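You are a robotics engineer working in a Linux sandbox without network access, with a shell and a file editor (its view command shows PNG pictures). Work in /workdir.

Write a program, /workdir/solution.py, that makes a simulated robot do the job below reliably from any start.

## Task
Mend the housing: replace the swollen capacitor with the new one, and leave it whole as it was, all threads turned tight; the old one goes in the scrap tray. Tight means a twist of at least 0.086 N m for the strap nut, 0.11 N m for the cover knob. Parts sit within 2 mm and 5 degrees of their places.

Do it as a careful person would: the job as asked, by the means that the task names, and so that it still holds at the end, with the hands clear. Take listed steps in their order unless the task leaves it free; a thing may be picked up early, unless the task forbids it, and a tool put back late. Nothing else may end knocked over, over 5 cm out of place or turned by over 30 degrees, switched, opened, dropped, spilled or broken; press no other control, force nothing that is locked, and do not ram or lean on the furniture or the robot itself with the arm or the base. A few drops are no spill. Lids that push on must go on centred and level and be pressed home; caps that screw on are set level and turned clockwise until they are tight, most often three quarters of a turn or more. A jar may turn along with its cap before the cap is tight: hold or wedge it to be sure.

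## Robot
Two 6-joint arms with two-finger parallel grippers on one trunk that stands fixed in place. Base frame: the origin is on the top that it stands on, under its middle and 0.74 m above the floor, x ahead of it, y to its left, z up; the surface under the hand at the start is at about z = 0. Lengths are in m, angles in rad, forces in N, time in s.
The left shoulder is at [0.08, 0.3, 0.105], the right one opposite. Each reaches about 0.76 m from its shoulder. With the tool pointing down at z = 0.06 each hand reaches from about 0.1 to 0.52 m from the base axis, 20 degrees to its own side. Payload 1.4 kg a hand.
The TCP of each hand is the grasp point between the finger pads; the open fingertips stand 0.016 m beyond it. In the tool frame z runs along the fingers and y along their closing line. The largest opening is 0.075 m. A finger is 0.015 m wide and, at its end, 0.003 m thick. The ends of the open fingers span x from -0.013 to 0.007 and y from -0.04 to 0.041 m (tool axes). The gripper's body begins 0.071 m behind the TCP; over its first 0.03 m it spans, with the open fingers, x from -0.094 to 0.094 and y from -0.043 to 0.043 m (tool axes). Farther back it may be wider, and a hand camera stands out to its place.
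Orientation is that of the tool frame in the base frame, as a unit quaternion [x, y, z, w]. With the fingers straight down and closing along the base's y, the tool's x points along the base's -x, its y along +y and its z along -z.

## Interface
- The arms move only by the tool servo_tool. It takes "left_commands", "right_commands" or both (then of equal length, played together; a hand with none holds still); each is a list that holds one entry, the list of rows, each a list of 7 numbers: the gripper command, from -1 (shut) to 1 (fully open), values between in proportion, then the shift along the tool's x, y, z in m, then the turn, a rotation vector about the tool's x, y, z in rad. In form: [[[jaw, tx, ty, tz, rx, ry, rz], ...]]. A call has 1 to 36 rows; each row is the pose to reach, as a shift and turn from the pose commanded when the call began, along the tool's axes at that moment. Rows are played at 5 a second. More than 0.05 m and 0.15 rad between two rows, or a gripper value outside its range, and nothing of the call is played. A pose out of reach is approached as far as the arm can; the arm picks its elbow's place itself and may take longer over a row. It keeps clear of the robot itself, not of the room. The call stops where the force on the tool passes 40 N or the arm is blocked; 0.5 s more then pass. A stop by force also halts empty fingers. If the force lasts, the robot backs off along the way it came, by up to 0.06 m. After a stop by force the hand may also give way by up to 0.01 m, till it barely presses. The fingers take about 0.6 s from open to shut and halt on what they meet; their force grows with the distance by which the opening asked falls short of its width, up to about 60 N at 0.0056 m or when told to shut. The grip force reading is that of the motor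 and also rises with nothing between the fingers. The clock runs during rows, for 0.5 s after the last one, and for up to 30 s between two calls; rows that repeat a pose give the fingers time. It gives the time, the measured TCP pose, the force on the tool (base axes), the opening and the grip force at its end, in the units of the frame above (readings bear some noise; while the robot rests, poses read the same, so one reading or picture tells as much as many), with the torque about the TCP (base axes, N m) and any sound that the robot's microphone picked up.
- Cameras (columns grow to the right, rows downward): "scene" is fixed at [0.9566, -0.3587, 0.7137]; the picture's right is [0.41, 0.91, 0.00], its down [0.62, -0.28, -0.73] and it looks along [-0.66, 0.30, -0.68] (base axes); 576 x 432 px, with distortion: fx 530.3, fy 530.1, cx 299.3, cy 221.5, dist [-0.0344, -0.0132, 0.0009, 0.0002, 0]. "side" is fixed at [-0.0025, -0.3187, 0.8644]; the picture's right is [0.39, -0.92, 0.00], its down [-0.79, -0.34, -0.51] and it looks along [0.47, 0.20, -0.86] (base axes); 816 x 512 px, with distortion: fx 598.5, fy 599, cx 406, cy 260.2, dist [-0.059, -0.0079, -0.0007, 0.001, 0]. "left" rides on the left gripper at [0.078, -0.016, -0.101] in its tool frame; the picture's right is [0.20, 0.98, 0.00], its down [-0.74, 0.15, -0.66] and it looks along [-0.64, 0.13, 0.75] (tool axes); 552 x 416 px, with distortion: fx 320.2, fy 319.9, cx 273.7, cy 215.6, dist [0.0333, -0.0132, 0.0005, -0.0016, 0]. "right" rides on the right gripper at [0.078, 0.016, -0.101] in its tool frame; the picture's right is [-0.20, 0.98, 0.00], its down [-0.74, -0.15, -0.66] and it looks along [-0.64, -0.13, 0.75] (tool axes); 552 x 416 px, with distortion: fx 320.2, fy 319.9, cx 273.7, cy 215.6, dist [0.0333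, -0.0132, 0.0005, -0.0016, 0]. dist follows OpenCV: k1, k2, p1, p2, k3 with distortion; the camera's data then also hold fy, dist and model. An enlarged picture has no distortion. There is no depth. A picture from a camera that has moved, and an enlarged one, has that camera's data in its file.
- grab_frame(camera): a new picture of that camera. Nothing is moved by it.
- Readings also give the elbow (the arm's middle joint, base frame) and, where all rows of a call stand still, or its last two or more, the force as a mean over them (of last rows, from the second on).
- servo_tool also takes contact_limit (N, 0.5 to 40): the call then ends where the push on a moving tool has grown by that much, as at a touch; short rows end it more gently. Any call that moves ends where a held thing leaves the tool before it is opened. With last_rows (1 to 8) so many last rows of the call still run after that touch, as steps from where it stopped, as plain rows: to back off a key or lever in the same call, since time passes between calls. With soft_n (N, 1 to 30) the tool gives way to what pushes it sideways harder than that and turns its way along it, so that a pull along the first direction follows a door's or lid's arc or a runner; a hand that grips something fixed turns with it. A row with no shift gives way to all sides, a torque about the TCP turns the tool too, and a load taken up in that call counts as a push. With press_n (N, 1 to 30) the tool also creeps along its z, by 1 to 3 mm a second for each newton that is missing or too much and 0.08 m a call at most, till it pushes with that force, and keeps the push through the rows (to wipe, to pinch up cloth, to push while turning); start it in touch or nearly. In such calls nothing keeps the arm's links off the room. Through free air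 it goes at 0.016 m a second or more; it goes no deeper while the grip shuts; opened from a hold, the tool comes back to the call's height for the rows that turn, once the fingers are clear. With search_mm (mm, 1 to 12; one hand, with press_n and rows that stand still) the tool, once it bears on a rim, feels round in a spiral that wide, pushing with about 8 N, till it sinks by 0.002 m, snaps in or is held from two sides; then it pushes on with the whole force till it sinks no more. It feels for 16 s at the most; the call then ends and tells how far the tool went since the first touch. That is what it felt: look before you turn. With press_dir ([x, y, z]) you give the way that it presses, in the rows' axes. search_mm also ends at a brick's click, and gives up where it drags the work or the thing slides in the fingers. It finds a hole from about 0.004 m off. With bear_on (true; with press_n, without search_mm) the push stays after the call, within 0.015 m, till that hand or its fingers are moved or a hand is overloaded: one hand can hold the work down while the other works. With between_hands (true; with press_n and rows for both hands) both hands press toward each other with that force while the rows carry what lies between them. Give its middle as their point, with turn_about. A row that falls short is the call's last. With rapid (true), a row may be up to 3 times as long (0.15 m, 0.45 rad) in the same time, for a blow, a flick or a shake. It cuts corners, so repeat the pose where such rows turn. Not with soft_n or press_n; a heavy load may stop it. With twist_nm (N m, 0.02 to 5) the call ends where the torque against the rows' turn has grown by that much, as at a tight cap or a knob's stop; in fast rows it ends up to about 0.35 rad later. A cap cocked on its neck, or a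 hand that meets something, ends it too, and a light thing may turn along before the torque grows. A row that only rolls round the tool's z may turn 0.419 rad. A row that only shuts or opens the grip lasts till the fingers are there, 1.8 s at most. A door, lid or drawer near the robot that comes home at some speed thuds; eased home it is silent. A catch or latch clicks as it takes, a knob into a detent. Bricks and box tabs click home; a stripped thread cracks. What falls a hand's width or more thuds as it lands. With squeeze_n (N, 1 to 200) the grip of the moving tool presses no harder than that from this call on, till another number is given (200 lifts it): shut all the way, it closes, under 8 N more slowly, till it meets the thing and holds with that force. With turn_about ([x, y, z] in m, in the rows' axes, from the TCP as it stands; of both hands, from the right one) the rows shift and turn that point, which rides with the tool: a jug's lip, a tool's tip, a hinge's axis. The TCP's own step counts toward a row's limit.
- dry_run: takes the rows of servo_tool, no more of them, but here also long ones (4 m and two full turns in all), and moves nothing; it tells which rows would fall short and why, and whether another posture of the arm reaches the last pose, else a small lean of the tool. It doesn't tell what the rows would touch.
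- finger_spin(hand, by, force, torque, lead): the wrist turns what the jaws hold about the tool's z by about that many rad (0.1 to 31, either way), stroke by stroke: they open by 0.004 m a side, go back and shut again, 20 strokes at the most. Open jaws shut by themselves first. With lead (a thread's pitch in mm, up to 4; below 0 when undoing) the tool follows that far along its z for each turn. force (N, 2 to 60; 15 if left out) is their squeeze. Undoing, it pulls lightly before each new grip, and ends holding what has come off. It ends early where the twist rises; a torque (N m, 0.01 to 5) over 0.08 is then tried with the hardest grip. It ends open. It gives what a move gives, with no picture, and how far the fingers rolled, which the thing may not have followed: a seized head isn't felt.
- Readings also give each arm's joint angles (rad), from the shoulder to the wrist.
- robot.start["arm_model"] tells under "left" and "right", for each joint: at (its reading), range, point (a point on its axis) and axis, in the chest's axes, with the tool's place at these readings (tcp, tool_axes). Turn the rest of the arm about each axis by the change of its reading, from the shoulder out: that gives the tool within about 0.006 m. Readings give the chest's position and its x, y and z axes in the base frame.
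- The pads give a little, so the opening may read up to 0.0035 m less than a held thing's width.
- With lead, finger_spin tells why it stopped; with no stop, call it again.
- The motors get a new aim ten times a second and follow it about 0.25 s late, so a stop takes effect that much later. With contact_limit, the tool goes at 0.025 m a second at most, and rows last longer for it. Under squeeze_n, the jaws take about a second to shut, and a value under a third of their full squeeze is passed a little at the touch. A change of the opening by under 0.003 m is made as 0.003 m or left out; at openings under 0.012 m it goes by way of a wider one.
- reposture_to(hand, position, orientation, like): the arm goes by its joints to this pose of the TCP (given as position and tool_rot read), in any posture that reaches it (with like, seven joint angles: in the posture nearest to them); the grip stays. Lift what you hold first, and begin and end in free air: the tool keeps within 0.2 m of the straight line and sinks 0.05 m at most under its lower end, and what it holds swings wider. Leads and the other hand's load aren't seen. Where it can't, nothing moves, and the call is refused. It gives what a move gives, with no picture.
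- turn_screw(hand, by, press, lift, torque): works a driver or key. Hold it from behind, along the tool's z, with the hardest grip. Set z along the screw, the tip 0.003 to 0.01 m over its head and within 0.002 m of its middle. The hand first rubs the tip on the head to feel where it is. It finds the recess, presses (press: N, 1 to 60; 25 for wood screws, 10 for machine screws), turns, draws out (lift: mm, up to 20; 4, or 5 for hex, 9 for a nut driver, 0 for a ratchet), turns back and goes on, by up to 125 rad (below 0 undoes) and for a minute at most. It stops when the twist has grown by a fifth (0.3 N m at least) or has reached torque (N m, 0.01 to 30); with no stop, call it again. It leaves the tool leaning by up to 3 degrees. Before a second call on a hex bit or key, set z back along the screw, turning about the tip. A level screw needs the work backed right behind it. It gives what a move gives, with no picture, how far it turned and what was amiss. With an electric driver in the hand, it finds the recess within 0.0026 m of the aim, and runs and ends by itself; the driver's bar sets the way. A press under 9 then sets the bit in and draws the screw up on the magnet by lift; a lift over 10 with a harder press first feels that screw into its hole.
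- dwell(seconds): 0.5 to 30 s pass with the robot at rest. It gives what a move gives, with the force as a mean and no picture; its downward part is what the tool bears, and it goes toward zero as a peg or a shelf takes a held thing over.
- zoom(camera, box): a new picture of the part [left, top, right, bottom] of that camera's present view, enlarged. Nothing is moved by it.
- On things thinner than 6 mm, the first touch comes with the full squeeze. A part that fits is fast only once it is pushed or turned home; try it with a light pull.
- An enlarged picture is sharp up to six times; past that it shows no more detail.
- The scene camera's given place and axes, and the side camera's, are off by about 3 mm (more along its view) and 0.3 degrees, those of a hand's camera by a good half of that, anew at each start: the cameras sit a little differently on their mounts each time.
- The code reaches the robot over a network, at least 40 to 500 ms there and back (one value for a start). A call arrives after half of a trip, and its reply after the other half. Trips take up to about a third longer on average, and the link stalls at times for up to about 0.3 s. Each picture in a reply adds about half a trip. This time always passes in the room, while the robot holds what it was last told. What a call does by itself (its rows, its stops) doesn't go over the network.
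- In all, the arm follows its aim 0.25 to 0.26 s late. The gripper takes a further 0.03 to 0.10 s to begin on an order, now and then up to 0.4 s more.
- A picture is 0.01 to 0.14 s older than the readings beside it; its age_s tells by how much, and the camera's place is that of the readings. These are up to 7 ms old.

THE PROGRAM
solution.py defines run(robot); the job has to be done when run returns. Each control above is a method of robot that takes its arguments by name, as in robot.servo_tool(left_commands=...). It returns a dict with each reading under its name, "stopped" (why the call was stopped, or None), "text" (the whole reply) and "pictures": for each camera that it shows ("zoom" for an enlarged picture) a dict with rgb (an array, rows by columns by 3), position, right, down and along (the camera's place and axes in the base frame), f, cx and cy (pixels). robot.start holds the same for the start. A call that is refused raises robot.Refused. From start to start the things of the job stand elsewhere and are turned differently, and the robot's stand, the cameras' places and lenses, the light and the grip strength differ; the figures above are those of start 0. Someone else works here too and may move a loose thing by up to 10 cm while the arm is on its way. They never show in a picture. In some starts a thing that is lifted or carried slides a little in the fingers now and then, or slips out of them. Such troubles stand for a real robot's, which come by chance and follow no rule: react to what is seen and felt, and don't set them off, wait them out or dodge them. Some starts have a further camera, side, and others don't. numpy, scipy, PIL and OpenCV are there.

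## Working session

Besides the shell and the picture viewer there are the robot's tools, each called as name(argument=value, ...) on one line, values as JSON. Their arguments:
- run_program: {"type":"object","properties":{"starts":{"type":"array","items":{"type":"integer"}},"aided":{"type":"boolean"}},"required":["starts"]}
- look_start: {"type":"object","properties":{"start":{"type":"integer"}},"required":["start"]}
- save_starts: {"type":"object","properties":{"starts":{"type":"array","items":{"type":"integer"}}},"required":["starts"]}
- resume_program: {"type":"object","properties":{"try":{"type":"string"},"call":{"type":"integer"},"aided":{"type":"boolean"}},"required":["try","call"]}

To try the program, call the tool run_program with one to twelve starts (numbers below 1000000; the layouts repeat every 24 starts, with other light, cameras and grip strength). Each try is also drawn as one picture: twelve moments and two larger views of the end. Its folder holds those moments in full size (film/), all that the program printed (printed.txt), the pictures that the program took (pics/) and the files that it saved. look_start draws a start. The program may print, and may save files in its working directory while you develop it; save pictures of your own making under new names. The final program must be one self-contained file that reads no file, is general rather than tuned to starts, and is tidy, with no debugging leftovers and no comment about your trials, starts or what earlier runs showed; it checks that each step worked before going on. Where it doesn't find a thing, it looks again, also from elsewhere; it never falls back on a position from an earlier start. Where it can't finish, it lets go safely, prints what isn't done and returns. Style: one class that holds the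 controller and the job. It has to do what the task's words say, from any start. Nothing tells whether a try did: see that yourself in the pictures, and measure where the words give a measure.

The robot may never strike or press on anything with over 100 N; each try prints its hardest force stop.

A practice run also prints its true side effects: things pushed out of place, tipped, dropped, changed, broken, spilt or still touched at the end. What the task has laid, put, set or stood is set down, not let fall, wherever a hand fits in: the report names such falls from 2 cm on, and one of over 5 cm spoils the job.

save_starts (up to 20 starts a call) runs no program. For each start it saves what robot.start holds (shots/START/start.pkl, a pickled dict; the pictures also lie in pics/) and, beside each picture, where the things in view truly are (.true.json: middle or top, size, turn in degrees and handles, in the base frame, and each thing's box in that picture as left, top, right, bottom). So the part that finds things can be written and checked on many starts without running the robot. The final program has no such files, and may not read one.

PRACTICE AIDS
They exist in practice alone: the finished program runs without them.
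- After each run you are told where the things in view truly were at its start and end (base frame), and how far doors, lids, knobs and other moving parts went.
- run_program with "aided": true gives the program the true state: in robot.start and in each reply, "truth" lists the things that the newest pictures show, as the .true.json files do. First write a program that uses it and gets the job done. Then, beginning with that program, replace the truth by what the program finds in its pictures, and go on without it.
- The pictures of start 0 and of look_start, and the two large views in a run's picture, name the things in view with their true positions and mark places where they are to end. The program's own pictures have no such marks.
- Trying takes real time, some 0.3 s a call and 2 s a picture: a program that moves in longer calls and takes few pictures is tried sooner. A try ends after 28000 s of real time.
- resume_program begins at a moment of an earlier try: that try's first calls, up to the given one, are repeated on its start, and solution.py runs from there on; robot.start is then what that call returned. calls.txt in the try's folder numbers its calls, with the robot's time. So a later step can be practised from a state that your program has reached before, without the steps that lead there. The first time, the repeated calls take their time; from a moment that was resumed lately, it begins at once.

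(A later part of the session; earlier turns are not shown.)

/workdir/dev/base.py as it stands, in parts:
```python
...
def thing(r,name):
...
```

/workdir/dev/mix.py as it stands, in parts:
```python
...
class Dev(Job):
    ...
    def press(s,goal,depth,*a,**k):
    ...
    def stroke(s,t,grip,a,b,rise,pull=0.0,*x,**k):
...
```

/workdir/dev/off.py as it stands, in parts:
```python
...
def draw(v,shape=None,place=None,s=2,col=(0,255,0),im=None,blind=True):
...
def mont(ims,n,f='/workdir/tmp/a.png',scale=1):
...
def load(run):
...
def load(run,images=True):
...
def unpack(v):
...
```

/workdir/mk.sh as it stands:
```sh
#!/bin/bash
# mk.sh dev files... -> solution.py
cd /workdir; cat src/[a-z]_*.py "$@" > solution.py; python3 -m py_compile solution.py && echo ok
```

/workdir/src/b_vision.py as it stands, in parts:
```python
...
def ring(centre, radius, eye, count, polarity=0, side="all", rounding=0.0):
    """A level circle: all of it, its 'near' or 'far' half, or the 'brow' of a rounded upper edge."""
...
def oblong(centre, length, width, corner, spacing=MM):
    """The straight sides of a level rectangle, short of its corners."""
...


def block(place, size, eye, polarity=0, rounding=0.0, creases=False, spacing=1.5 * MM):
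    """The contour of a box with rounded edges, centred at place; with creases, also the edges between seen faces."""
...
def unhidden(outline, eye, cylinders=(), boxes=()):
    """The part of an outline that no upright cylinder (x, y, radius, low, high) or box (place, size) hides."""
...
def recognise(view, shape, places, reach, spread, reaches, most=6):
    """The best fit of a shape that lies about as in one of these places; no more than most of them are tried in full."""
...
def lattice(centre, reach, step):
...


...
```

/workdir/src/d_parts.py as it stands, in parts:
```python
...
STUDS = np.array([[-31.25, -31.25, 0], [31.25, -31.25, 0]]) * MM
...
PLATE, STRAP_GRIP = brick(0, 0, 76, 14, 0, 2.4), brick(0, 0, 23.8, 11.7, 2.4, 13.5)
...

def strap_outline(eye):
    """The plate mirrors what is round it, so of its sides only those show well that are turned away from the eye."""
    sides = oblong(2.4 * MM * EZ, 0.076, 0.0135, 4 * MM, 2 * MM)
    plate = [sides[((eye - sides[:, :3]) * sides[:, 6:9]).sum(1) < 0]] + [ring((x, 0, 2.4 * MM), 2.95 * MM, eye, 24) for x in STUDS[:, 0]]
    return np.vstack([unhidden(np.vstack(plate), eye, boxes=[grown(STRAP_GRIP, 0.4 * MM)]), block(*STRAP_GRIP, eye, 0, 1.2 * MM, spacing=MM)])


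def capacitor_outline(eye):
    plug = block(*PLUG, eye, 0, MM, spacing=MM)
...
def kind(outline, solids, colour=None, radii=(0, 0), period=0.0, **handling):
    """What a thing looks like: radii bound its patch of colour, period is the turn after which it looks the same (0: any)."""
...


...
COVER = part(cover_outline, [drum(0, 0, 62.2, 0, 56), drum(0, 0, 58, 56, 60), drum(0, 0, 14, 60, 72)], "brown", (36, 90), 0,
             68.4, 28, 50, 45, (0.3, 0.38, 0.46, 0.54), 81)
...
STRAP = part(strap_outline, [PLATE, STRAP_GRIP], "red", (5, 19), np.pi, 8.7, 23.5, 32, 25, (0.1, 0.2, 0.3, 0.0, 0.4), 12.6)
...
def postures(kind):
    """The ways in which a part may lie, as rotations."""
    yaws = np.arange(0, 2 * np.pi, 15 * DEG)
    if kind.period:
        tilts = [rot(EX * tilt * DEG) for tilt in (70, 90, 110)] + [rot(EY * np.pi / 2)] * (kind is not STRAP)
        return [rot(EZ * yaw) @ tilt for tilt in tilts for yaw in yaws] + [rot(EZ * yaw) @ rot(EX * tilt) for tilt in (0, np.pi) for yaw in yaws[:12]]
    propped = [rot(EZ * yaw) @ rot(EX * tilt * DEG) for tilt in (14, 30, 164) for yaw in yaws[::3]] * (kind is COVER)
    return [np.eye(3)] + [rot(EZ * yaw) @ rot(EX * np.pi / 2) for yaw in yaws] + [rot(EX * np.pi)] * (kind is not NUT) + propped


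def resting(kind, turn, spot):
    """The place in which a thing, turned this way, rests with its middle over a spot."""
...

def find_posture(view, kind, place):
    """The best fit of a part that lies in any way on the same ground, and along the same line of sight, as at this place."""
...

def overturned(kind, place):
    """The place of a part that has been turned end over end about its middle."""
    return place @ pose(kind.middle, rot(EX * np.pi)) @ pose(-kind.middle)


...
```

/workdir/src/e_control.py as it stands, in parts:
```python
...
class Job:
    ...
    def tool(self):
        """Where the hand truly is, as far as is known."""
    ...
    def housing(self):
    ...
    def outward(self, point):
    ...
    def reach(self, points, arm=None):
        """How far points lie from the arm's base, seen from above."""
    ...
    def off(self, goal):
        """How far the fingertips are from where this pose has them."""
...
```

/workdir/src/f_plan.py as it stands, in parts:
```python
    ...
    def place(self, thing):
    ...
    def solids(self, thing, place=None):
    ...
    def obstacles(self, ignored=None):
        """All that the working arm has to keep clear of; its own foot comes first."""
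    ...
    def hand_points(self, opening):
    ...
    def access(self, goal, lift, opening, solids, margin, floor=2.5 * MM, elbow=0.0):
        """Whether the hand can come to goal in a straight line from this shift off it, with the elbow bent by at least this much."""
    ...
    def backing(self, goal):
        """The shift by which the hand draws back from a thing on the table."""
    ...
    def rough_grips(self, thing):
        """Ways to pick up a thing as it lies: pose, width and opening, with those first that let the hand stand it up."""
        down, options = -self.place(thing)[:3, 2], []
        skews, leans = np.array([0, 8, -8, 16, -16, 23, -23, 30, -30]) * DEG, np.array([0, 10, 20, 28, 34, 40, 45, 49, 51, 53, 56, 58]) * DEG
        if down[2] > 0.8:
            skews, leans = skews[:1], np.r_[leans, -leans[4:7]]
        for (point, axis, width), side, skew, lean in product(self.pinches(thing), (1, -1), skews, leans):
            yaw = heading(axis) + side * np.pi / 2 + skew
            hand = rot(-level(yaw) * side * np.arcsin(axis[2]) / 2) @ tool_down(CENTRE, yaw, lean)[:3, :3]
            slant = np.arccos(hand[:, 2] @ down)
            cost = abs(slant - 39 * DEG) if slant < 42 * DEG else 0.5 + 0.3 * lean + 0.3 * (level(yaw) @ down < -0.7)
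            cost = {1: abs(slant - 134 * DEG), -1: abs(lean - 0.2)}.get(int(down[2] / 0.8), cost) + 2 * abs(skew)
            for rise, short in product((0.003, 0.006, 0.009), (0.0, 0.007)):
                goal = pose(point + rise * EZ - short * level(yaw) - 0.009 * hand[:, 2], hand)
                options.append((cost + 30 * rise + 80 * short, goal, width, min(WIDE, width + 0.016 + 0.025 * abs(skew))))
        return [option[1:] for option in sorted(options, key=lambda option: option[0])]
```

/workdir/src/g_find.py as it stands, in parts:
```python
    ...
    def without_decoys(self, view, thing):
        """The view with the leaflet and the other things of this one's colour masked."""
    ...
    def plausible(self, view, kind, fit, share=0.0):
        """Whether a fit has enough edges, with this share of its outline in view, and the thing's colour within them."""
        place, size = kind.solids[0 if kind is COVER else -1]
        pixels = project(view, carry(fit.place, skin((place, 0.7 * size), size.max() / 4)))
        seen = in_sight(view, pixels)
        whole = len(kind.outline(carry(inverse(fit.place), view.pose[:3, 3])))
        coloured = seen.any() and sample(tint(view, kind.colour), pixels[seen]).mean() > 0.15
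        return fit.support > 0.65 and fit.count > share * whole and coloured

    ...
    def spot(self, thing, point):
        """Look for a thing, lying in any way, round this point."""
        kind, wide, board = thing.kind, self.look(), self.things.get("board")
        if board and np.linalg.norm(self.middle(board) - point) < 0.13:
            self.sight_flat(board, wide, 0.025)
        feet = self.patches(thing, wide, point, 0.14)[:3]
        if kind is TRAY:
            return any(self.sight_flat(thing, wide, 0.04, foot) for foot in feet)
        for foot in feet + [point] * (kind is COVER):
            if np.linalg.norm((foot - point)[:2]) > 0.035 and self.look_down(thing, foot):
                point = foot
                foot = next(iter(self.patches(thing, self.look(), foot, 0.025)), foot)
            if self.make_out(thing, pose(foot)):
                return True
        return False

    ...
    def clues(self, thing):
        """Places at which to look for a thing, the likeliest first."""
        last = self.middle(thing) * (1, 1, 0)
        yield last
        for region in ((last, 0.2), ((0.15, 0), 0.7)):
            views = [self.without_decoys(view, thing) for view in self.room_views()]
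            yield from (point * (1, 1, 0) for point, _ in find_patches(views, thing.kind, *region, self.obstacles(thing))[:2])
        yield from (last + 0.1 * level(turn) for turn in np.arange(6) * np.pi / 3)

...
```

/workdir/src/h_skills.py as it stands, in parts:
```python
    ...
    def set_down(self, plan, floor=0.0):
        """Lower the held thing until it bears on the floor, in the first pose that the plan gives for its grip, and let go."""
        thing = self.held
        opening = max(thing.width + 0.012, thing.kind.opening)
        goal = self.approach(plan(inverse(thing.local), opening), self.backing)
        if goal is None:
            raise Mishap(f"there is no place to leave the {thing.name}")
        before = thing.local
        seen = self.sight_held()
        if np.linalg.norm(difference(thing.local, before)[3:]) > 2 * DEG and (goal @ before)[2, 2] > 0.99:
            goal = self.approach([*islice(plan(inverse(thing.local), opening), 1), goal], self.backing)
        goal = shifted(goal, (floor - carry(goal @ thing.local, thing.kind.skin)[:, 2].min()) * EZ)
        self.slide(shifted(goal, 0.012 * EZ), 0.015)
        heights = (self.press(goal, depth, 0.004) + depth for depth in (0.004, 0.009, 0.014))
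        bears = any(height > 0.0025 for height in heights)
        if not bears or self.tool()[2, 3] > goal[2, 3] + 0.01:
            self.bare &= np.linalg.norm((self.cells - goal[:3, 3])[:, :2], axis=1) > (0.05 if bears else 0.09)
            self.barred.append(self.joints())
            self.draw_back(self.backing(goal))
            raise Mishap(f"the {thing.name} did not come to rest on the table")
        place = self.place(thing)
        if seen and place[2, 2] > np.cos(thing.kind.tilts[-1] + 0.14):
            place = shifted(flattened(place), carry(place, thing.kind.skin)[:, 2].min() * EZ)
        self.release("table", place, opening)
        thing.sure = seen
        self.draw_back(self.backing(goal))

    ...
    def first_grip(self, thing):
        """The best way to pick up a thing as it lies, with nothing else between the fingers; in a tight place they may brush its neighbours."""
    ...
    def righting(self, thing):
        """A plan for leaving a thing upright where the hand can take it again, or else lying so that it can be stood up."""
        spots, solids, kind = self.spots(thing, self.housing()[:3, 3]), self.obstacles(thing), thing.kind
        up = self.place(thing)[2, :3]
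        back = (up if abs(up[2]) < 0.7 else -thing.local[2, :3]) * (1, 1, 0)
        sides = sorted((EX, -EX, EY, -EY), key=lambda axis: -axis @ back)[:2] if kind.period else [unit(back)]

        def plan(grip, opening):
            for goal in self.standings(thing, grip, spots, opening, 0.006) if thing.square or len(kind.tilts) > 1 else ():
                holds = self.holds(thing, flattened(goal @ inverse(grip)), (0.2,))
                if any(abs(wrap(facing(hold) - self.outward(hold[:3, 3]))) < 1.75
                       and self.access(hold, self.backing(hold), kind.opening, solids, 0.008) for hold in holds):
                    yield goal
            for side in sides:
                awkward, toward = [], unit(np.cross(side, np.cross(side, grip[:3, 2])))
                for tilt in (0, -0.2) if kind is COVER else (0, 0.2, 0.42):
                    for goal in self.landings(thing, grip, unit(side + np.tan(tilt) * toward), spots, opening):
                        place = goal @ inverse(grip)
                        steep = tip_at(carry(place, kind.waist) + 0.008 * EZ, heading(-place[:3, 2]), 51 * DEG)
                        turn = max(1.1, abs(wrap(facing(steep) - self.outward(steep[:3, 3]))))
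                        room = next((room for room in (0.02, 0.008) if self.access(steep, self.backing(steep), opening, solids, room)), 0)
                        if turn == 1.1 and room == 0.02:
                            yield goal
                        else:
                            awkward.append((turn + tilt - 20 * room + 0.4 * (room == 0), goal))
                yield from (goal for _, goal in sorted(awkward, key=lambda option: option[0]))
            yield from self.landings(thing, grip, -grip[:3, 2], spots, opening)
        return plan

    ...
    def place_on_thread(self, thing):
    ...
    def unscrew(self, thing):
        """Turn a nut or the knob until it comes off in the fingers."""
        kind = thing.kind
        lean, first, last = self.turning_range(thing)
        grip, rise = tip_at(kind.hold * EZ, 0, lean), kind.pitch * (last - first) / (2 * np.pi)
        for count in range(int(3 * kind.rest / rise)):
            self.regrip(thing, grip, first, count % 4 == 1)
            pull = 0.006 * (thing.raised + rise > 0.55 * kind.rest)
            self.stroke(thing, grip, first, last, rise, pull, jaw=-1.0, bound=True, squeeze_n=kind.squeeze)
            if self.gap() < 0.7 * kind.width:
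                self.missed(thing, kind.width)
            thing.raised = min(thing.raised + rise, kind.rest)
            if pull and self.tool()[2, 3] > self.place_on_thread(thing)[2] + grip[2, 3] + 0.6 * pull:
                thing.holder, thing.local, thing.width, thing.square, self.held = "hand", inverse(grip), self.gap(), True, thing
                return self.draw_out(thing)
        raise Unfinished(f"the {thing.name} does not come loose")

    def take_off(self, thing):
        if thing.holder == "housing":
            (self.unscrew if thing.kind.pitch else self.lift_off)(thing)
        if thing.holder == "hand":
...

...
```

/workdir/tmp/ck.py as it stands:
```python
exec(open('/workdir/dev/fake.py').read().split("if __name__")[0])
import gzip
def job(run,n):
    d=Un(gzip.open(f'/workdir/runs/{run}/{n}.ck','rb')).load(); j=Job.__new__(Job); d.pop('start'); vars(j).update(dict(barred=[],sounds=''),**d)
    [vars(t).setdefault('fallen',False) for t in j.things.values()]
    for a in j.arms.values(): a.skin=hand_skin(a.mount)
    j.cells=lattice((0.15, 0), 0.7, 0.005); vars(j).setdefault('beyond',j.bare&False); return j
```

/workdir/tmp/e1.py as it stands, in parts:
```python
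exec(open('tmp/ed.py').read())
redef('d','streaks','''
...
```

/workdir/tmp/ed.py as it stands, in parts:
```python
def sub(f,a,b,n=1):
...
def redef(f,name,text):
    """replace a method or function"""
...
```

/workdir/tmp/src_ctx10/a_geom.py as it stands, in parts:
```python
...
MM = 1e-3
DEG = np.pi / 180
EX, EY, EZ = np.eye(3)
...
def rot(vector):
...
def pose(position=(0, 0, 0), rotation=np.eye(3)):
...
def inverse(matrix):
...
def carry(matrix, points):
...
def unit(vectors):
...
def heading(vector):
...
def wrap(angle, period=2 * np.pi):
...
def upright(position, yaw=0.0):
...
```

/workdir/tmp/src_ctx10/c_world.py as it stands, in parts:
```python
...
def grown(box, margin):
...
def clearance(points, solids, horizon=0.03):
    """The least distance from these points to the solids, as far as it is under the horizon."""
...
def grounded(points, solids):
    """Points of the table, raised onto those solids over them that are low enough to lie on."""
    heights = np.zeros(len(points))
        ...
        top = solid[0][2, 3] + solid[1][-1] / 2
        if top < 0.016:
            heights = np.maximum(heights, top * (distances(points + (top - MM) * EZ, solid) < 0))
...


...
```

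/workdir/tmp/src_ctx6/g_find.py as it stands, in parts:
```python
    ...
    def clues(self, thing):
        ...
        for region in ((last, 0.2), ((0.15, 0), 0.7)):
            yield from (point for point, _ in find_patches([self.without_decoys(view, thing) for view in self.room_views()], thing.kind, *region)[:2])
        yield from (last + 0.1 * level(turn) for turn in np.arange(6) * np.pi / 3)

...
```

```bash
cd /workdir; cat tmp/p2.py | cut -c1-260; sed -n '/^def oblong/,/^def ring\|^def block/p' src/*.py | head -24; sed -n '/^def unhidden/,/^$/p' src/*.py
```

```text
exec(open('/workdir/tmp/ck.py').read())
def cycle(j,t,n=5,handy=None):
    """ideal pick and place cycles"""
    for k in range(n):
        if j.standing(t) and (handy or j.fitting_grip)(t): return print('  done after',k)
        t0=time.time(); g,w,o=j.first_grip(t); loc=inverse(g)@j.place(t); sl=np.arccos(g[:3,2]@-t.local[:3,2])/DEG
        t.holder,t.local,t.square,t.width=("hand",squared(t.kind,loc),True,w); j.held=t
        goal=next(j.righting(t)(inverse(t.local),max(w+.012,t.kind.opening)),None)
        if goal is None: return print('  NO LANDING lean %.0f'%(np.arccos(-g[2,2])/DEG*np.sign(g[2,0])))
        pass; P=goal@t.local; tilt=np.arccos(P[2,2].clip(-1,1))/DEG
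        up=P[2,:3]; up=EZ if tilt<35 else -EZ if tilt>125 else (EX,EY)[int(abs(up[1])>abs(up[0]))]*np.sign(up[int(abs(up[1])>abs(up[0]))]) if t.kind.period else unit(up*(1,1,0))
        R=raising(P[:3,:3]@up)@P[:3,:3]; P=resting(t.kind,R,carry(P,t.kind.middle)*(1,1,0)); t.holder,t.local,j.held='table',P,None
        print('  lean %.0f slant %.0f -> tilt %.0f'%(np.arccos(-g[2,2])/DEG*np.sign(g[2,0]),sl,tilt),'land lean %.0f'%(np.arccos(-goal[2,2])/DEG*np.sign(goal[2,0])),j.middle(t)*1e3,'turn %.2f'%wrap(heading(-P[:3,2])-j.outward(P[:3,3])),'%.0fs'%(time.time()-t0)
    print('  LOOP')
if __name__=='__main__' and len(sys.argv)==1:
    j=job('044_start131',4); d=load('044_start131',False); t=j.things['new capacitor']; j.reserve()
    cycle(j,t,handy=lambda t:True)
    j=job('042_start6',16); t=j.things['knob']; t.local=overturned(KNOB,flattened(t.local)); cycle(j,t)
def oblong(centre, length, width, corner, spacing=MM):
    """The straight sides of a level rectangle, short of its corners."""
    sides = [(sign * across * breadth / 2, along * (span / 2 - corner))
             for along, across, span, breadth in ((EX, EY, length, width), (EY, EX, width, length)) for sign in (1, -1)]
    return np.vstack([edge(centre + out - reach, centre + out + reach, out, 0, spacing) for out, reach in sides])


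def block(place, size, eye, polarity=0, rounding=0.0, creases=False, spacing=1.5 * MM):
def unhidden(outline, eye, cylinders=(), boxes=()):
    """The part of an outline that no upright cylinder (x, y, radius, low, high) or box (place, size) hides."""
    points = outline[:, :3]
    rays = eye - points + 1e-9
    seen = np.ones(len(points), bool)
    for x, y, radius, low, high in cylinders:
        limits = np.sort((np.array([low, high]) - points[:, 2:]) / rays[:, 2:], axis=1).clip(0, 1)
        flat = points[:, :2] - (x, y)
        nearest = np.clip(-(flat * rays[:, :2]).sum(1) / (rays[:, :2] ** 2).sum(1), limits[:, 0], limits[:, 1])
        seen &= (limits[:, 1] <= limits[:, 0]) | (np.linalg.norm(flat + nearest[:, None] * rays[:, :2], axis=1) > radius)
    for place, size in boxes:
        local, turned = carry(inverse(place), points), rays @ place[:3, :3]
        limits = np.sort([(sign * np.asarray(size) / 2 - local) / turned for sign in (-1, 1)], axis=0)
        seen &= limits[0].max(1).clip(0, 1) >= limits[1].min(1).clip(0, 1)
    return outline[seen]
```

```bash
cd /workdir; cat > tmp/e2.py <<'E'
exec(open('tmp/ed.py').read())
sub('c','''    """Points of the table, raised onto those solids over them that are low enough to lie on."""''','''    """Points of the table, raised onto those solids over them that are low enough, or round and broad enough, to lie on."""''')
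sub('c',"        if top < 0.016:","        if top < (0.08 if len(solid[1]) == 2 and solid[1][0] > 0.05 else 0.016):")
redef('d','strap_outline','''
def strap_outline(eye):
    """The plate mirrors what is round it, so where it lies on the ground only those of its sides show well that are turned away."""
    sides, below = oblong(2.4 * MM * EZ, 0.076, 0.0135, 4 * MM, 2 * MM), eye[2] < -0.02
    plate = [sides[below | (((eye - sides[:, :3]) * sides[:, 6:9]).sum(1) < 0)]] + [ring((x, 0, 2.4 * MM), 2.95 * MM, eye, 24) for x in STUDS[:, 0]]
    grip = unhidden(block(*STRAP_GRIP, eye, 0, 1.2 * MM, spacing=MM), eye, boxes=[grown(PLATE, 0.4 * MM)] * int(below))
    return np.vstack([unhidden(np.vstack(plate), eye, boxes=[grown(STRAP_GRIP, 0.4 * MM)] * int(not below)), grip])
''')
sub('d','''def overturned(kind, place):''','''def find_overturned(view, kind, point):
    """The spot near a point at which a part's outline shows best, taking it to lie on its back."""
    turns = [rot(EZ * yaw) @ rot(EX * np.pi) for yaw in np.arange(0, kind.period, 12 * DEG)]
    places = [resting(kind, turn, spot) for spot in lattice(point, 0.08, 0.04) for turn in turns]
    fit = recognise(view, kind.outline, places, 0.022, np.r_[0.01, 0.01, 1e-3, 0.01, 0.01, 0.15], np.array([4, 3, 2, 1.5]) * MM, 16)
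    return fit.place[:3, 3] * (1, 1, 0)


def overturned(kind, place):''')
sub('g',"        for foot in feet + [point] * (kind is COVER):","""        if kind is COVER or kind is STRAP and thing.fallen:
            feet.append(point if kind is COVER else find_overturned(self.without_decoys(wide, thing), kind, point))
        for foot in feet:""")
sub('g',"""        return fit.support > 0.65 and fit.count > share * whole and coloured""","""        return fit.support > 0.65 and fit.count > share * whole and (coloured or kind is STRAP and fit.place[2, 2] < -0.9)""")
sub('g',"""        yield last
""","""        yield grounded(last[None], self.obstacles(thing))[0]
""")
sub('g',"yield from (point * (1, 1, 0) for point, _ in find_patches","yield from (point for point, _ in find_patches")
sub('h','''            pull = 0.006 * (thing.raised + rise > 0.55 * kind.rest)
            self.stroke(thing, grip, first, last, rise, pull, jaw=-1.0, bound=True, squeeze_n=kind.squeeze)
''','''            pull = 0.006 * (thing.raised + rise > 0.55 * kind.rest)
            self.stroke(thing, grip, first, last, rise, pull, jaw=-1.0, bound=True, squeeze_n=kind.squeeze)
''')
sub('h','''            if pull and self.tool()[2, 3] > self.place_on_thread(thing)[2] + grip[2, 3] + 0.6 * pull:
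''','''            if pull and self.comes_up(upright(self.place_on_thread(thing), last) @ grip):
''')
sub('h','''    def take_off(self, thing):''','''    def comes_up(self, goal):
        """Whether the hand, which pulls lightly at a part on its thread, has risen from goal; in doubt it pulls a little harder."""
        height = self.tool()[2, 3] - goal[2, 3]
        if 1.7 * MM < height < 4.5 * MM:
            height = self.press(goal, -0.01)
            if height < 4.5 * MM:
                self.press(goal, 0)
        return height >= 4.5 * MM

    def take_off(self, thing):''')
sub('h',"""        sides = sorted((EX, -EX, EY, -EY), key=lambda axis: -axis @ back)[:2] if kind.period else [unit(back)]
""","""        sides = sorted((EY, -EY) + (EX, -EX) * (kind is not STRAP), key=lambda axis: -axis @ back)[:2] if kind.period else [unit(back)]
""")
sub('h',"for tilt in (0, -0.2) if kind is COVER else (0, 0.2, 0.42):","for tilt in (0, -0.2) if kind is COVER else (0, 0.2, 0.42) + (0.8,) * (kind is STRAP):")
sub('f',"cost = {1: abs(slant - 134 * DEG), -1: abs(lean - 0.2)}.get(int(down[2] / 0.8), cost) + 2 * abs(skew)",
"cost = {1: abs(slant - (170 if thing.kind is STRAP else 134) * DEG), -1: abs(lean - 0.2)}.get(int(down[2] / 0.8), cost) + 2 * abs(skew)")
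E
python3 tmp/e2.py; ./mk.sh; cat > tmp/k3.py <<'E'
exec(open('/workdir/dev/off.py').read())
d=load('047_start0',False); ims=[]
for n in (82,83,84,86,87,88):
    v=unpack(d.views[n]); t0=time.time(); p=find_overturned(v,STRAP,np.array([.294,-.097,0])); t1=time.time()-t0
    f=find_posture(v,STRAP,pose(p)); print(n,p*1e3,'%.1fs'%t1,f.support,f.count,f.place[2,2]); ims.append(draw(v,strap_outline,f.place,1))
mont(ims,3,scale=.8)
E
python3 tmp/k3.py; python3 tmp/p8.py 1 strap 5 "[180]"
```

```text
ok
82 [ 304.64 -115.73    0.  ] 1.2s 0.7868852459016393 122 -0.9660178106039728
83 [ 393.47 -134.9     0.  ] 1.1s 1.0 96 0.4834048395940064
84 [326.52 -64.79   0.  ] 1.2s 0.7357652231375208 95 -0.27990345107320685
86 [ 278.04 -156.86    0.  ] 1.2s 1.0 94 0.37453977090167107
87 [391.1  -30.24   0.  ] 1.2s 0.5977191210637187 143 0.6074832013696345
88 [ 342.46 -106.98    0.  ] 0.8s 0.8474324575143786 58 -0.01577475571440574
041_start126 tilt 180 r 329
  lean -20 slant 160 -> tilt 136 land lean 24 [ 255.   -160.      6.75] turn 0.09 4s
  lean -10 slant 170 -> tilt 170 land lean -0 [ 255.   -160.      6.75] turn -0.86 2s
  lean -10 slant 170 -> tilt 170 land lean 0 [ 255.   -160.      6.75] turn 0.03 2s
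  lean -10 slant 170 -> tilt 170 land lean 0 [ 255.   -160.      6.75] turn -0.34 2s
  lean -10 slant 170 -> tilt 170 land lean 0 [ 255.   -160.      6.75] turn 2.87 2s
  LOOP
041_start126 tilt 180 r 208
  lean -28 slant 152 -> tilt 129 land lean -44 [ 535.   -260.      6.75] turn -1.20 3s
  lean -10 slant 170 -> tilt 170 land lean -0 [ 255.   -160.      6.75] turn -1.10 2s
  lean -10 slant 170 -> tilt 170 land lean -0 [ 255.   -160.      6.75] turn -0.16 2s
  lean -10 slant 170 -> tilt 170 land lean -0 [ 255.   -160.      6.75] turn -0.95 2s
  lean -10 slant 170 -> tilt 170 land lean -0 [ 255.   -160.      6.75] turn -0.39 2s
  LOOP
041_start125 tilt 180 r 379
  FAIL the strap lies where the hand cannot take it
041_start127 tilt 180 r 231
  lean -28 slant 152 -> tilt 129 land lean -44 [ 525.   -255.      6.75] turn -1.55 3s
  lean -10 slant 170 -> tilt 170 land lean -0 [ 255.   -250.      6.75] turn -0.04 2s
  lean -10 slant 170 -> tilt 170 land lean -0 [ 255.   -250.      6.75] turn -0.18 2s
  lean -10 slant 170 -> tilt 170 land lean -0 [ 255.   -250.      6.75] turn -0.13 2s
  lean -10 slant 170 -> tilt 170 land lean -0 [ 255.   -250.      6.75] turn -0.05 2s
  LOOP
041_start99 tilt 180 r 381
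  lean 0 slant 180 -> tilt 180 land lean 0 [300.   200.     6.75] turn -0.02 2s
  lean -10 slant 170 -> tilt 170 land lean 0 [300.   200.     6.75] turn -1.40 2s
  lean -10 slant 170 -> tilt 170 land lean 0 [300.   200.     6.75] turn 0.51 2s
  lean -10 slant 170 -> tilt 170 land lean 0 [300.   200.     6.75] turn -0.78 2s
  lean -10 slant 170 -> tilt 170 land lean 0 [300.   200.     6.75] turn -0.85 2s
  LOOP<string>:546: RuntimeWarning: invalid value encountered in arccos
```

```bash
cd /workdir; cat > tmp/e3.py <<'E'
exec(open('tmp/ed.py').read())
sub('h',"(0.8,) * (kind is STRAP)","(0.92,) * (kind is STRAP)")
sub('h',"opening = max(thing.width + 0.012, thing.kind.opening)","opening = thing.width + (0.022 if thing.kind is COVER else 0.012)")
sub('f',"""        if kind.period:
            lines =""","""        if kind is STRAP and down[2] > 0.8:
            return [(carry(place, 0.002 * EZ), place[:3, 1], kind.size[1])]
        if kind.period:
            lines =""")
sub('f',"slant = np.arccos(hand[:, 2] @ down)","slant = np.arccos(np.clip(hand[:, 2] @ down, -1, 1))")
sub('g',"(coloured or kind is STRAP and fit.place[2, 2] < -0.9)","(coloured or kind is STRAP and fit.place[2, 2] < -0.9 and fit.support > 0.72)")
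sub('tmp/p2.py',"max(w+.012,t.kind.opening)","w+(.022 if t.kind is COVER else .012)")
sub('tmp/p2.py',"-EZ if tilt>125","-EZ if tilt>(150 if t.kind is STRAP else 125)")
E
python3 tmp/e3.py; ./mk.sh; python3 tmp/p8.py 1 strap 8 "[180]"
```

```text
ok
041_start126 tilt 180 r 329
  FAIL the strap lies where the hand cannot take it
041_start126 tilt 180 r 208
  lean -28 slant 152 -> tilt 135 land lean 37 [ 555. -235.    7.] turn 1.57 3s
  lean -10 slant 90 -> tilt 90 land lean -10 [ 505. -255.    7.] turn 1.06 1s
  lean 0 slant 90 -> tilt 90 land lean -0 [400. -50.   7.] turn -0.47 1s
  lean 0 slant 90 -> tilt 90 land lean -0 [400. -50.   7.] turn -0.47 1s
  lean -0 slant 90 -> tilt 90 land lean -0 [400. -50.   7.] turn -0.47 1s
  LOOP
041_start125 tilt 180 r 379
  FAIL the strap lies where the hand cannot take it
041_start127 tilt 180 r 231
  lean -28 slant 152 -> tilt 135 land lean -37 [  60. -115.    7.] turn -1.05 3s
  lean -51 slant 39 -> tilt 0 land lean 39 [ 505.   -315.      6.75] turn 0.64 0s
  done after 2
041_start99 tilt 180 r 381
  lean 0 slant 180 -> tilt 143 land lean -37 [-55. 110.   7.] turn -1.04 3s
  lean -28 slant 90 -> tilt 90 land lean -28 [505. 315.   7.] turn -0.56 1s
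  lean 0 slant 90 -> tilt 90 land lean -0 [300. 200.   7.] turn 0.22 0s
  lean 0 slant 90 -> tilt 90 land lean -0 [300. 200.   7.] turn 0.22 0s
  lean 0 slant 90 -> tilt 90 land lean -0 [300. 200.   7.] turn 0.22 0s
  LOOP
041_start124 tilt 180 r 388
  FAIL the strap lies where the hand cannot take it
041_start99 tilt 180 r 391
  lean -10 slant 170 -> tilt 142 land lean 37 [230. 315.   7.] turn 0.87 3s
  lean 0 slant 90 -> tilt 90 land lean 0 [555. 315.   7.] turn -0.47 4s
  lean 0 slant 90 -> tilt 90 land lean -0 [555. 315.   7.] turn -0.47 4s
  lean 0 slant 90 -> tilt 90 land lean -0 [555. 315.   7.] turn -0.47 4s
  lean -0 slant 90 -> tilt 90 land lean -0 [555. 315.   7.] turn -0.47 4s
  LOOP
041_start121 tilt 180 r 293
  FAIL the strap lies where the hand cannot take it
```

View /workdir/tmp/a.png

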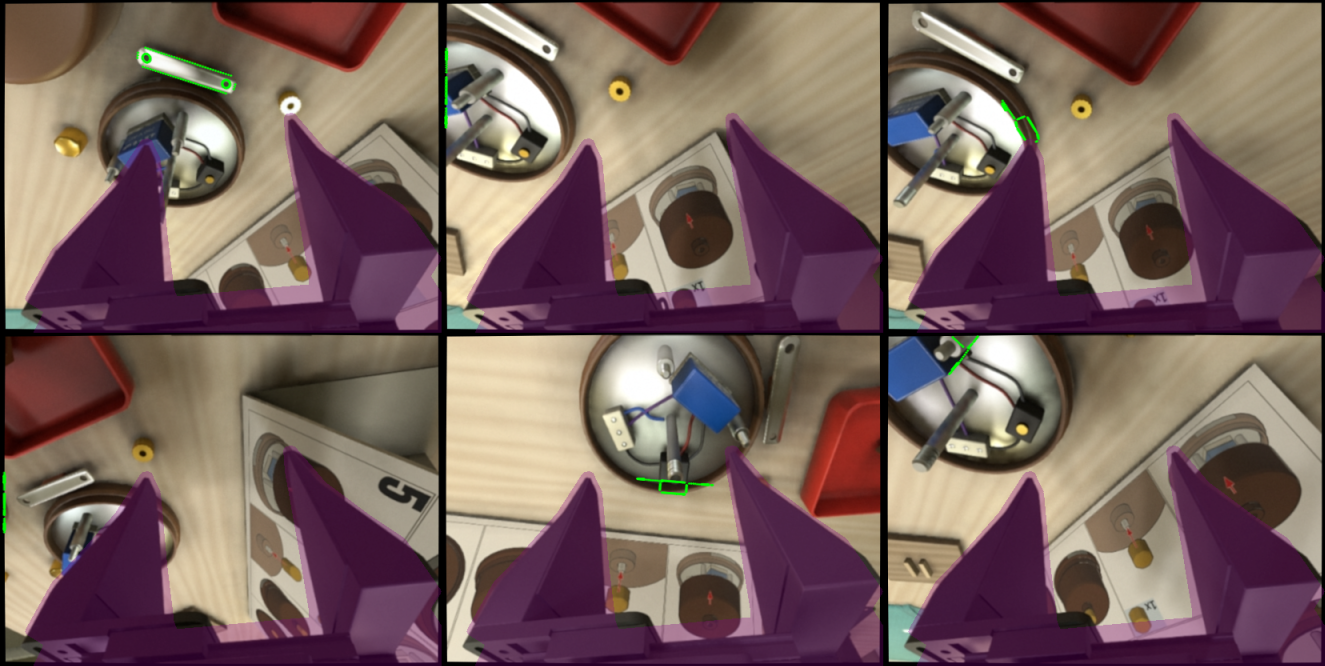

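```bash
cd /workdir; sed -n '/^def make_view/,/^def trace/p' src/b_vision.py | head -75; cat tmp/ck.py; cat > tmp/p9.py <<'E'
exec(open('/workdir/tmp/p2.py').read().split("if __name__=='__main__' and")[0])
j=job('041_start126',7); t=j.things['strap']; t.holder='table'
print(j.housing()[:3,3],j.arm.points[0])
for sp in ([.400,-.050,0],[.505,-.255,0],[.3,-.25,0]):
  for turn in (-.47,0,.6):
    sp=np.array(sp); R=rot(EZ*(j.outward(sp)+turn-np.pi/2))@rot(EX*np.pi/2); t.local=resting(STRAP,R,sp)
    g,w,o=j.first_grip(t); print(sp,'r %.0f'%(j.reach(sp)*1e3),'%.2f'%wrap(heading(-R[:,2])-j.outward(sp)),'lean %.0f'%(np.arccos(-g[2,2])/DEG),w)
E
python3 tmp/p9.py
```

```text
def make_view(picture):
    """A picture without distortion, with its camera's pose and lens."""
    rgb = picture["rgb"]
    focal = np.array([picture["f"], picture.get("fy", picture["f"])], float)
    centre = np.array([picture["cx"], picture["cy"]], float)
    if picture.get("dist") is not None:
        lens = np.array([[focal[0], 0, centre[0]], [0, focal[1], centre[1]], [0, 0, 1]])
        rgb = cv2.undistort(rgb, lens, np.asarray(picture["dist"], float))
    axes = Rotation.from_matrix(np.array([picture["right"], picture["down"], picture["along"]]).T).as_matrix()
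    image = cv2.GaussianBlur(np.log(rgb.astype(np.float32) + 16), (0, 0), 0.9)
    return SimpleNamespace(rgb=rgb, image=image, focal=focal, centre=centre, size=np.array(rgb.shape[1::-1]),
                           pose=pose(picture["position"], axes), blind=np.zeros(rgb.shape[:2], np.uint8))


def project(view, points):
    local = carry(inverse(view.pose), points)
    return local[..., :2] / np.maximum(local[..., 2:], 1e-4) * view.focal + view.centre


def back_project(view, pixels, height):
    """Where the rays through these pixels meet a level plane."""
    flat = (np.asarray(pixels, float) - view.centre) / view.focal
    rays = np.concatenate([flat, np.ones_like(flat[..., :1])], -1) @ view.pose[:3, :3].T
    return view.pose[:3, 3] + rays * ((height - view.pose[2, 3]) / np.minimum(rays[..., 2:], -1e-3))


def sample(image, pixels, method=cv2.INTER_LINEAR):
    grid = np.clip(pixels, -1e4, 1e4).astype(np.float32).reshape(len(pixels), -1, 2)
    values = [cv2.remap(image, grid[k:k + 30000], None, method, borderMode=cv2.BORDER_REPLICATE) for k in range(0, len(grid), 30000)]
    return np.concatenate(values).reshape(pixels.shape[:-1] + image.shape[2:])


def in_sight(view, pixels, margin=4):
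    inside = np.all((pixels > margin) & (pixels < view.size - 1 - margin), axis=-1)
    return inside & (sample(view.blind, pixels, cv2.INTER_NEAREST) == 0)


def paint(view, mask, points, grow=0):
    """Mark the convex outline of these points in a mask of the view."""
    hull = cv2.convexHull(np.clip(project(view, points), -2e4, 2e4).round().astype(np.int32))
    cv2.fillConvexPoly(mask, hull, 1)
    if grow >= 1:
        cv2.polylines(mask, [hull], True, 1, int(2 * grow))


# An outline is an array of rows: point, tangent, outward direction, polarity (1: brighter outside, 0: either).

def edge(start, end, outward, polarity=0, spacing=1.5 * MM):
    start, end = np.asarray(start, float), np.asarray(end, float)
    count = max(2, int(np.linalg.norm(end - start) / spacing + 0.37))
    points = start + (end - start) * (np.arange(count)[:, None] + 0.5) / count
    return np.c_[points, np.tile(np.r_[unit(end - start), unit(outward), polarity], (count, 1))]


def ring(centre, radius, eye, count, polarity=0, side="all", rounding=0.0):
    """A level circle: all of it, its 'near' or 'far' half, or the 'brow' of a rounded upper edge."""
    angles = (np.arange(count) + 0.5) / count * 2 * np.pi
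    out = np.c_[np.cos(angles), np.sin(angles), 0 * angles]
    along = np.cross(EZ, out)
    points = np.asarray(centre, float) + radius * out
    sight = unit(eye - points)
    toward = (sight * out).sum(1)
    if side == "brow":
        out = unit(np.cross(along, sight))
        points = points + rounding * out
    keep = {"all": toward > -2, "near": toward > 0.04, "far": toward < -0.04, "brow": toward < 0.0}[side]
    return np.c_[points, along, out, np.full(count, polarity)][keep]


def flanks(centre, radius, low, high, eye, polarity=0, spacing=1.5 * MM):
    """The two sides of an upright cylinder."""
    offset = eye[:2] - centre[:2]
    if np.linalg.norm(offset) < 1.05 * radius:
        return np.zeros((0, 10))
    spread = np.arccos(radius / np.linalg.norm(offset))
exec(open('/workdir/dev/fake.py').read().split("if __name__")[0])
import gzip
def job(run,n):
    d=Un(gzip.open(f'/workdir/runs/{run}/{n}.ck','rb')).load(); j=Job.__new__(Job); d.pop('start'); vars(j).update(dict(barred=[],sounds=''),**d)
    [vars(t).setdefault('fallen',False) for t in j.things.values()]
    for a in j.arms.values(): a.skin=hand_skin(a.mount)
    j.cells=lattice((0.15, 0), 0.7, 0.005); vars(j).setdefault('beyond',j.bare&False); return j
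[ 0.38 -0.17  0.  ] [ 0.06 -0.3   0.06]
[ 0.4  -0.05  0.  ] r 422 -0.47 lean 0 0.013500000000000002
[ 0.4  -0.05  0.  ] r 422 0.00 lean 0 0.013500000000000002
[ 0.4  -0.05  0.  ] r 422 0.60 lean 0 0.013500000000000002
[ 0.51 -0.26  0.  ] r 447 -0.47 lean 0 0.013500000000000002
[ 0.51 -0.26  0.  ] r 447 0.00 lean 0 0.013500000000000002
[ 0.51 -0.26  0.  ] r 447 0.60 lean 0 0.013500000000000002Traceback (most recent call last):
  File "/workdir/tmp/p9.py", line 7, in <module>
    g,w,o=j.first_grip(t); print(sp,'r %.0f'%(j.reach(sp)*1e3),'%.2f'%wrap(heading(-R[:,2])-j.outward(sp)),'lean %.0f'%(np.arccos(-g[2,2])/DEG),w)
          ~~~~~~~~~~~~^^^
  File "<string>", line 969, in first_grip
Mishap: the strap lies where the hand cannot take it
```

```bash
cd /workdir; cat > tmp/p9.py <<'E'
exec(open('/workdir/tmp/p2.py').read().split("if __name__=='__main__' and")[0])
j=job('041_start126',7); t=j.things['strap']; t.holder='table'
sp=np.array([.4,-.05,0]); R=rot(EZ*(j.outward(sp)-.47-np.pi/2))@rot(EX*np.pi/2); t.local=resting(STRAP,R,sp)
for g,w,o in j.rough_grips(t)[:14]:
    P=carry(g,j.hand_points(o)); print('lean %.0f'%(np.arccos(-g[2,2])/DEG*np.sign(g[2,0])),'tip',carry(inverse(t.local)@g,[0,0,.016])*1e3,'own %.1f oth %.1f floor %.1f'%(clearance(P,j.solids(t))*1e3,clearance(P,j.obstacles(t))*1e3,P[:,2].min()*1e3),j.access(g,j.backing(g),o,j.obstacles(t),.002,.0025,.4))
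E
python3 tmp/p9.py; sed -n '/^def tip_at/,/^$/p;/^def tool_down/,/^$/p;/^def hand_skin/,/^$/p' src/*.py; grep -h -A14 "DROP.*strap" runs/047_start8/trace.txt runs/047_start11/trace.txt | sed 's/  */ /g' | cut -c1-120
```

```text
lean -51 tip [-0.   -1.41  2.28] own -1.1 oth 17.8 floor 0.2 False
lean -53 tip [ 0.   -1.21  2.13] own -1.0 oth 16.9 floor -1.1 False
lean -49 tip [-0.   -1.59  2.44] own -1.2 oth 18.7 floor 0.2 False
lean -56 tip [ 0.   -0.91  1.92] own -0.9 oth 15.2 floor -9.4 False
lean -51 tip [-0.    1.59  2.28] own -0.6 oth 19.7 floor 3.2 True
lean -58 tip [-0.   -0.71  1.79] own -0.8 oth 13.7 floor -15.0 False
lean -53 tip [0.   1.79 2.13] own -0.6 oth 18.7 floor 1.9 False
lean -49 tip [-0.    1.41  2.44] own -0.7 oth 20.4 floor 3.2 True
lean -56 tip [0.   2.09 1.92] own -0.5 oth 17.3 floor -6.4 False
lean -51 tip [-0.    4.59  2.28] own -0.2 oth 21.3 floor 6.2 True
lean -58 tip [-0.    2.29  1.79] own -0.4 oth 15.3 floor -12.0 False
lean -53 tip [0.   4.79 2.13] own 0.0 oth 20.5 floor 4.9 True
lean -49 tip [-0.    4.41  2.44] own -0.5 oth 22.1 floor 6.2 True
lean -56 tip [0.   5.09 1.92] own -0.1 oth 19.2 floor -3.4 False
def tool_down(position, yaw, lean=0.0, toward=None):
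    """A tool pose whose camera faces yaw, with the fingers leaning from the vertical toward a heading."""
    axis = level((yaw if toward is None else toward) - np.pi / 2)
    return pose(position, rot(axis * lean) @ rot(EZ * yaw) @ np.diag([-1.0, 1.0, -1.0]))

def tip_at(point, yaw, lean=0.0):
    """The tool pose that has this point between the ends of the fingers."""
    return tool_down(point, yaw, lean) @ pose(-TIP)

def hand_skin(mount):
    """Points on the hand in the tool frame, each with the way in which it moves as the fingers open."""
    depths, backs, thicknesses = np.array(FINGER[::-1]).T
    levels = np.r_[np.arange(15.9, -22, -3), np.arange(-26, -64, -6)]
    finger = np.vstack([skin(brick((7 + back) / 2, thick / 2, 7 - back, thick, z, z), (3.5 if z > -22 else 8) * MM)
                        for z, back, thick in zip(levels, np.interp(levels, depths, backs), np.interp(levels, depths, thicknesses))])
    finger = np.unique(finger, axis=0)
    stalk = np.linspace((0, 0, -0.1), mount[:3, 3] - 0.012 * mount[:3, 2], 8)
    body = np.vstack([skin(brick(-44, 0, 104, 86, -90, -62), 14 * MM), skin(drum(-44, 0, 32, -150, -90), 20 * MM),
                      skin((mount @ pose((0, 0, -0.012)), np.full(3, 0.026)), 10 * MM), stalk + 0.008 * EZ])
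    return np.vstack([np.c_[finger, np.ones(len(finger))], np.c_[finger * (1, -1, 1), -np.ones(len(finger))],
                      np.c_[body, np.zeros(len(body))]])

292 554 DROP approach strap [207. 50.4 130.7]
294 557 !! Mishap the strap slipped out of the fingers @ take_off>park>set_down>approach>play>set_jaw>play>play>command>
295 558 check_seat strap d[0. 0. 0.] r[0. 0. 0.] err[-21. -93. 1.]
301 563 make_out strap d[102.8 13.1 12.1] r[87. 29.5 45.8] sup 0.62 n142 v45 err[-2. 3. 5.] tilt 89/0
301 563 spot strap d[102.8 13.1 12.1] r[87. 29.5 45.8] err[-2. 3. 5.] tilt 89/0
304 573 sight False strap d[0. 0. 0.] r[0. 0. 0.] sup 0.51 n157 v46 err[-2. 3. 5.] tilt 89/0
304 573 !! Mishap the strap is not where it was @ take_off>stand_up>pick
306 576 check_seat strap d[0. 0. 0.] r[0. 0. 0.] err[-2. 3. 5.] tilt 89/0
309 579 make_out strap d[ 6.5 -5.8 -9.7] r[-59.5 -65.7 0. ] sup 0.98 n143 v48 err[-0. 2. 2.]
309 579 spot strap d[ 6.5 -5.8 -9.7] r[-59.5 -65.7 0. ] err[-0. 2. 2.]
312 585 sight strap d[-0.4 -0.8 -1.7] r[ 0. 0. -0.2] sup 0.88 n88 v49 err[-1. 1. 0.]
314 587 sight strap d[ 0.7 0.4 -0.8] r[ 0. 0. -0.] sup 0.99 n69 v50 err[ 0. 2. -0.]
318 591 grasp strap lean 28 r 351
319 593 gap 25.2/23.5
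321 594 sight_held strap d[ 0.9 -0.1 5.5] r[ -3.6 32.1 -16.2] sup 0.99 n125 v51
--
362 735 DROP approach strap [129.2 102.6 94.6]
364 739 !! Mishap the strap slipped out of the fingers @ put_on>fit>seat>travel>approach>play>set_jaw>play>play>command>
366 741 check_seat strap d[0. 0. 0.] r[0. 0. 0.] err[10. -1. -0.]
370 743 make_out strap d[-1.3 2.6 1.2] r[13. 1.1 -0.9] sup 0.77 n143 v56 err[9. 1. 1.] tilt 13/0
370 743 spot strap d[-1.3 2.6 1.2] r[13. 1.1 -0.9] err[9. 1. 1.] tilt 13/0
373 750 sight strap d[ 0.4 -1.5 -1.8] r[-13. -1.2 1.9] sup 0.87 n147 v57 err[ 9. 1. -1.]
375 752 sight strap d[ 0.1 -2. -0.3] r[0. 0. 1.1] sup 0.95 n138 v58 err[ 9. -1. -1.]
379 756 grasp strap lean 10 r 211
380 758 gap 22.9/23.5
382 760 sight_held strap d[1.2 0.3 1.9] r[-0. 0.6 0.5] sup 0.84 n110 v59
384 762 sight_held strap d[-0.1 0. 0.1] r[-0. -0.4 0.4] sup 0.92 n110 v60
386 765 press 4 -> -0.5 off [-1. 2.8] F [-0.2 -0.5 9.2] <genexpr>
386 765 release strap table [134. 73. -0.5] tilt 0
390 768 sight strap d[-0.9 0.5 -0.1] r[0. 0. 0.3] sup 0.98 n147 v61 err[ 9. -0. -1.]
393 771 sight strap d[ 0. -0.2 0.4] r[ 0. 0. -0.] sup 0.99 n147 v62 err[ 9. -1. -0.]
```

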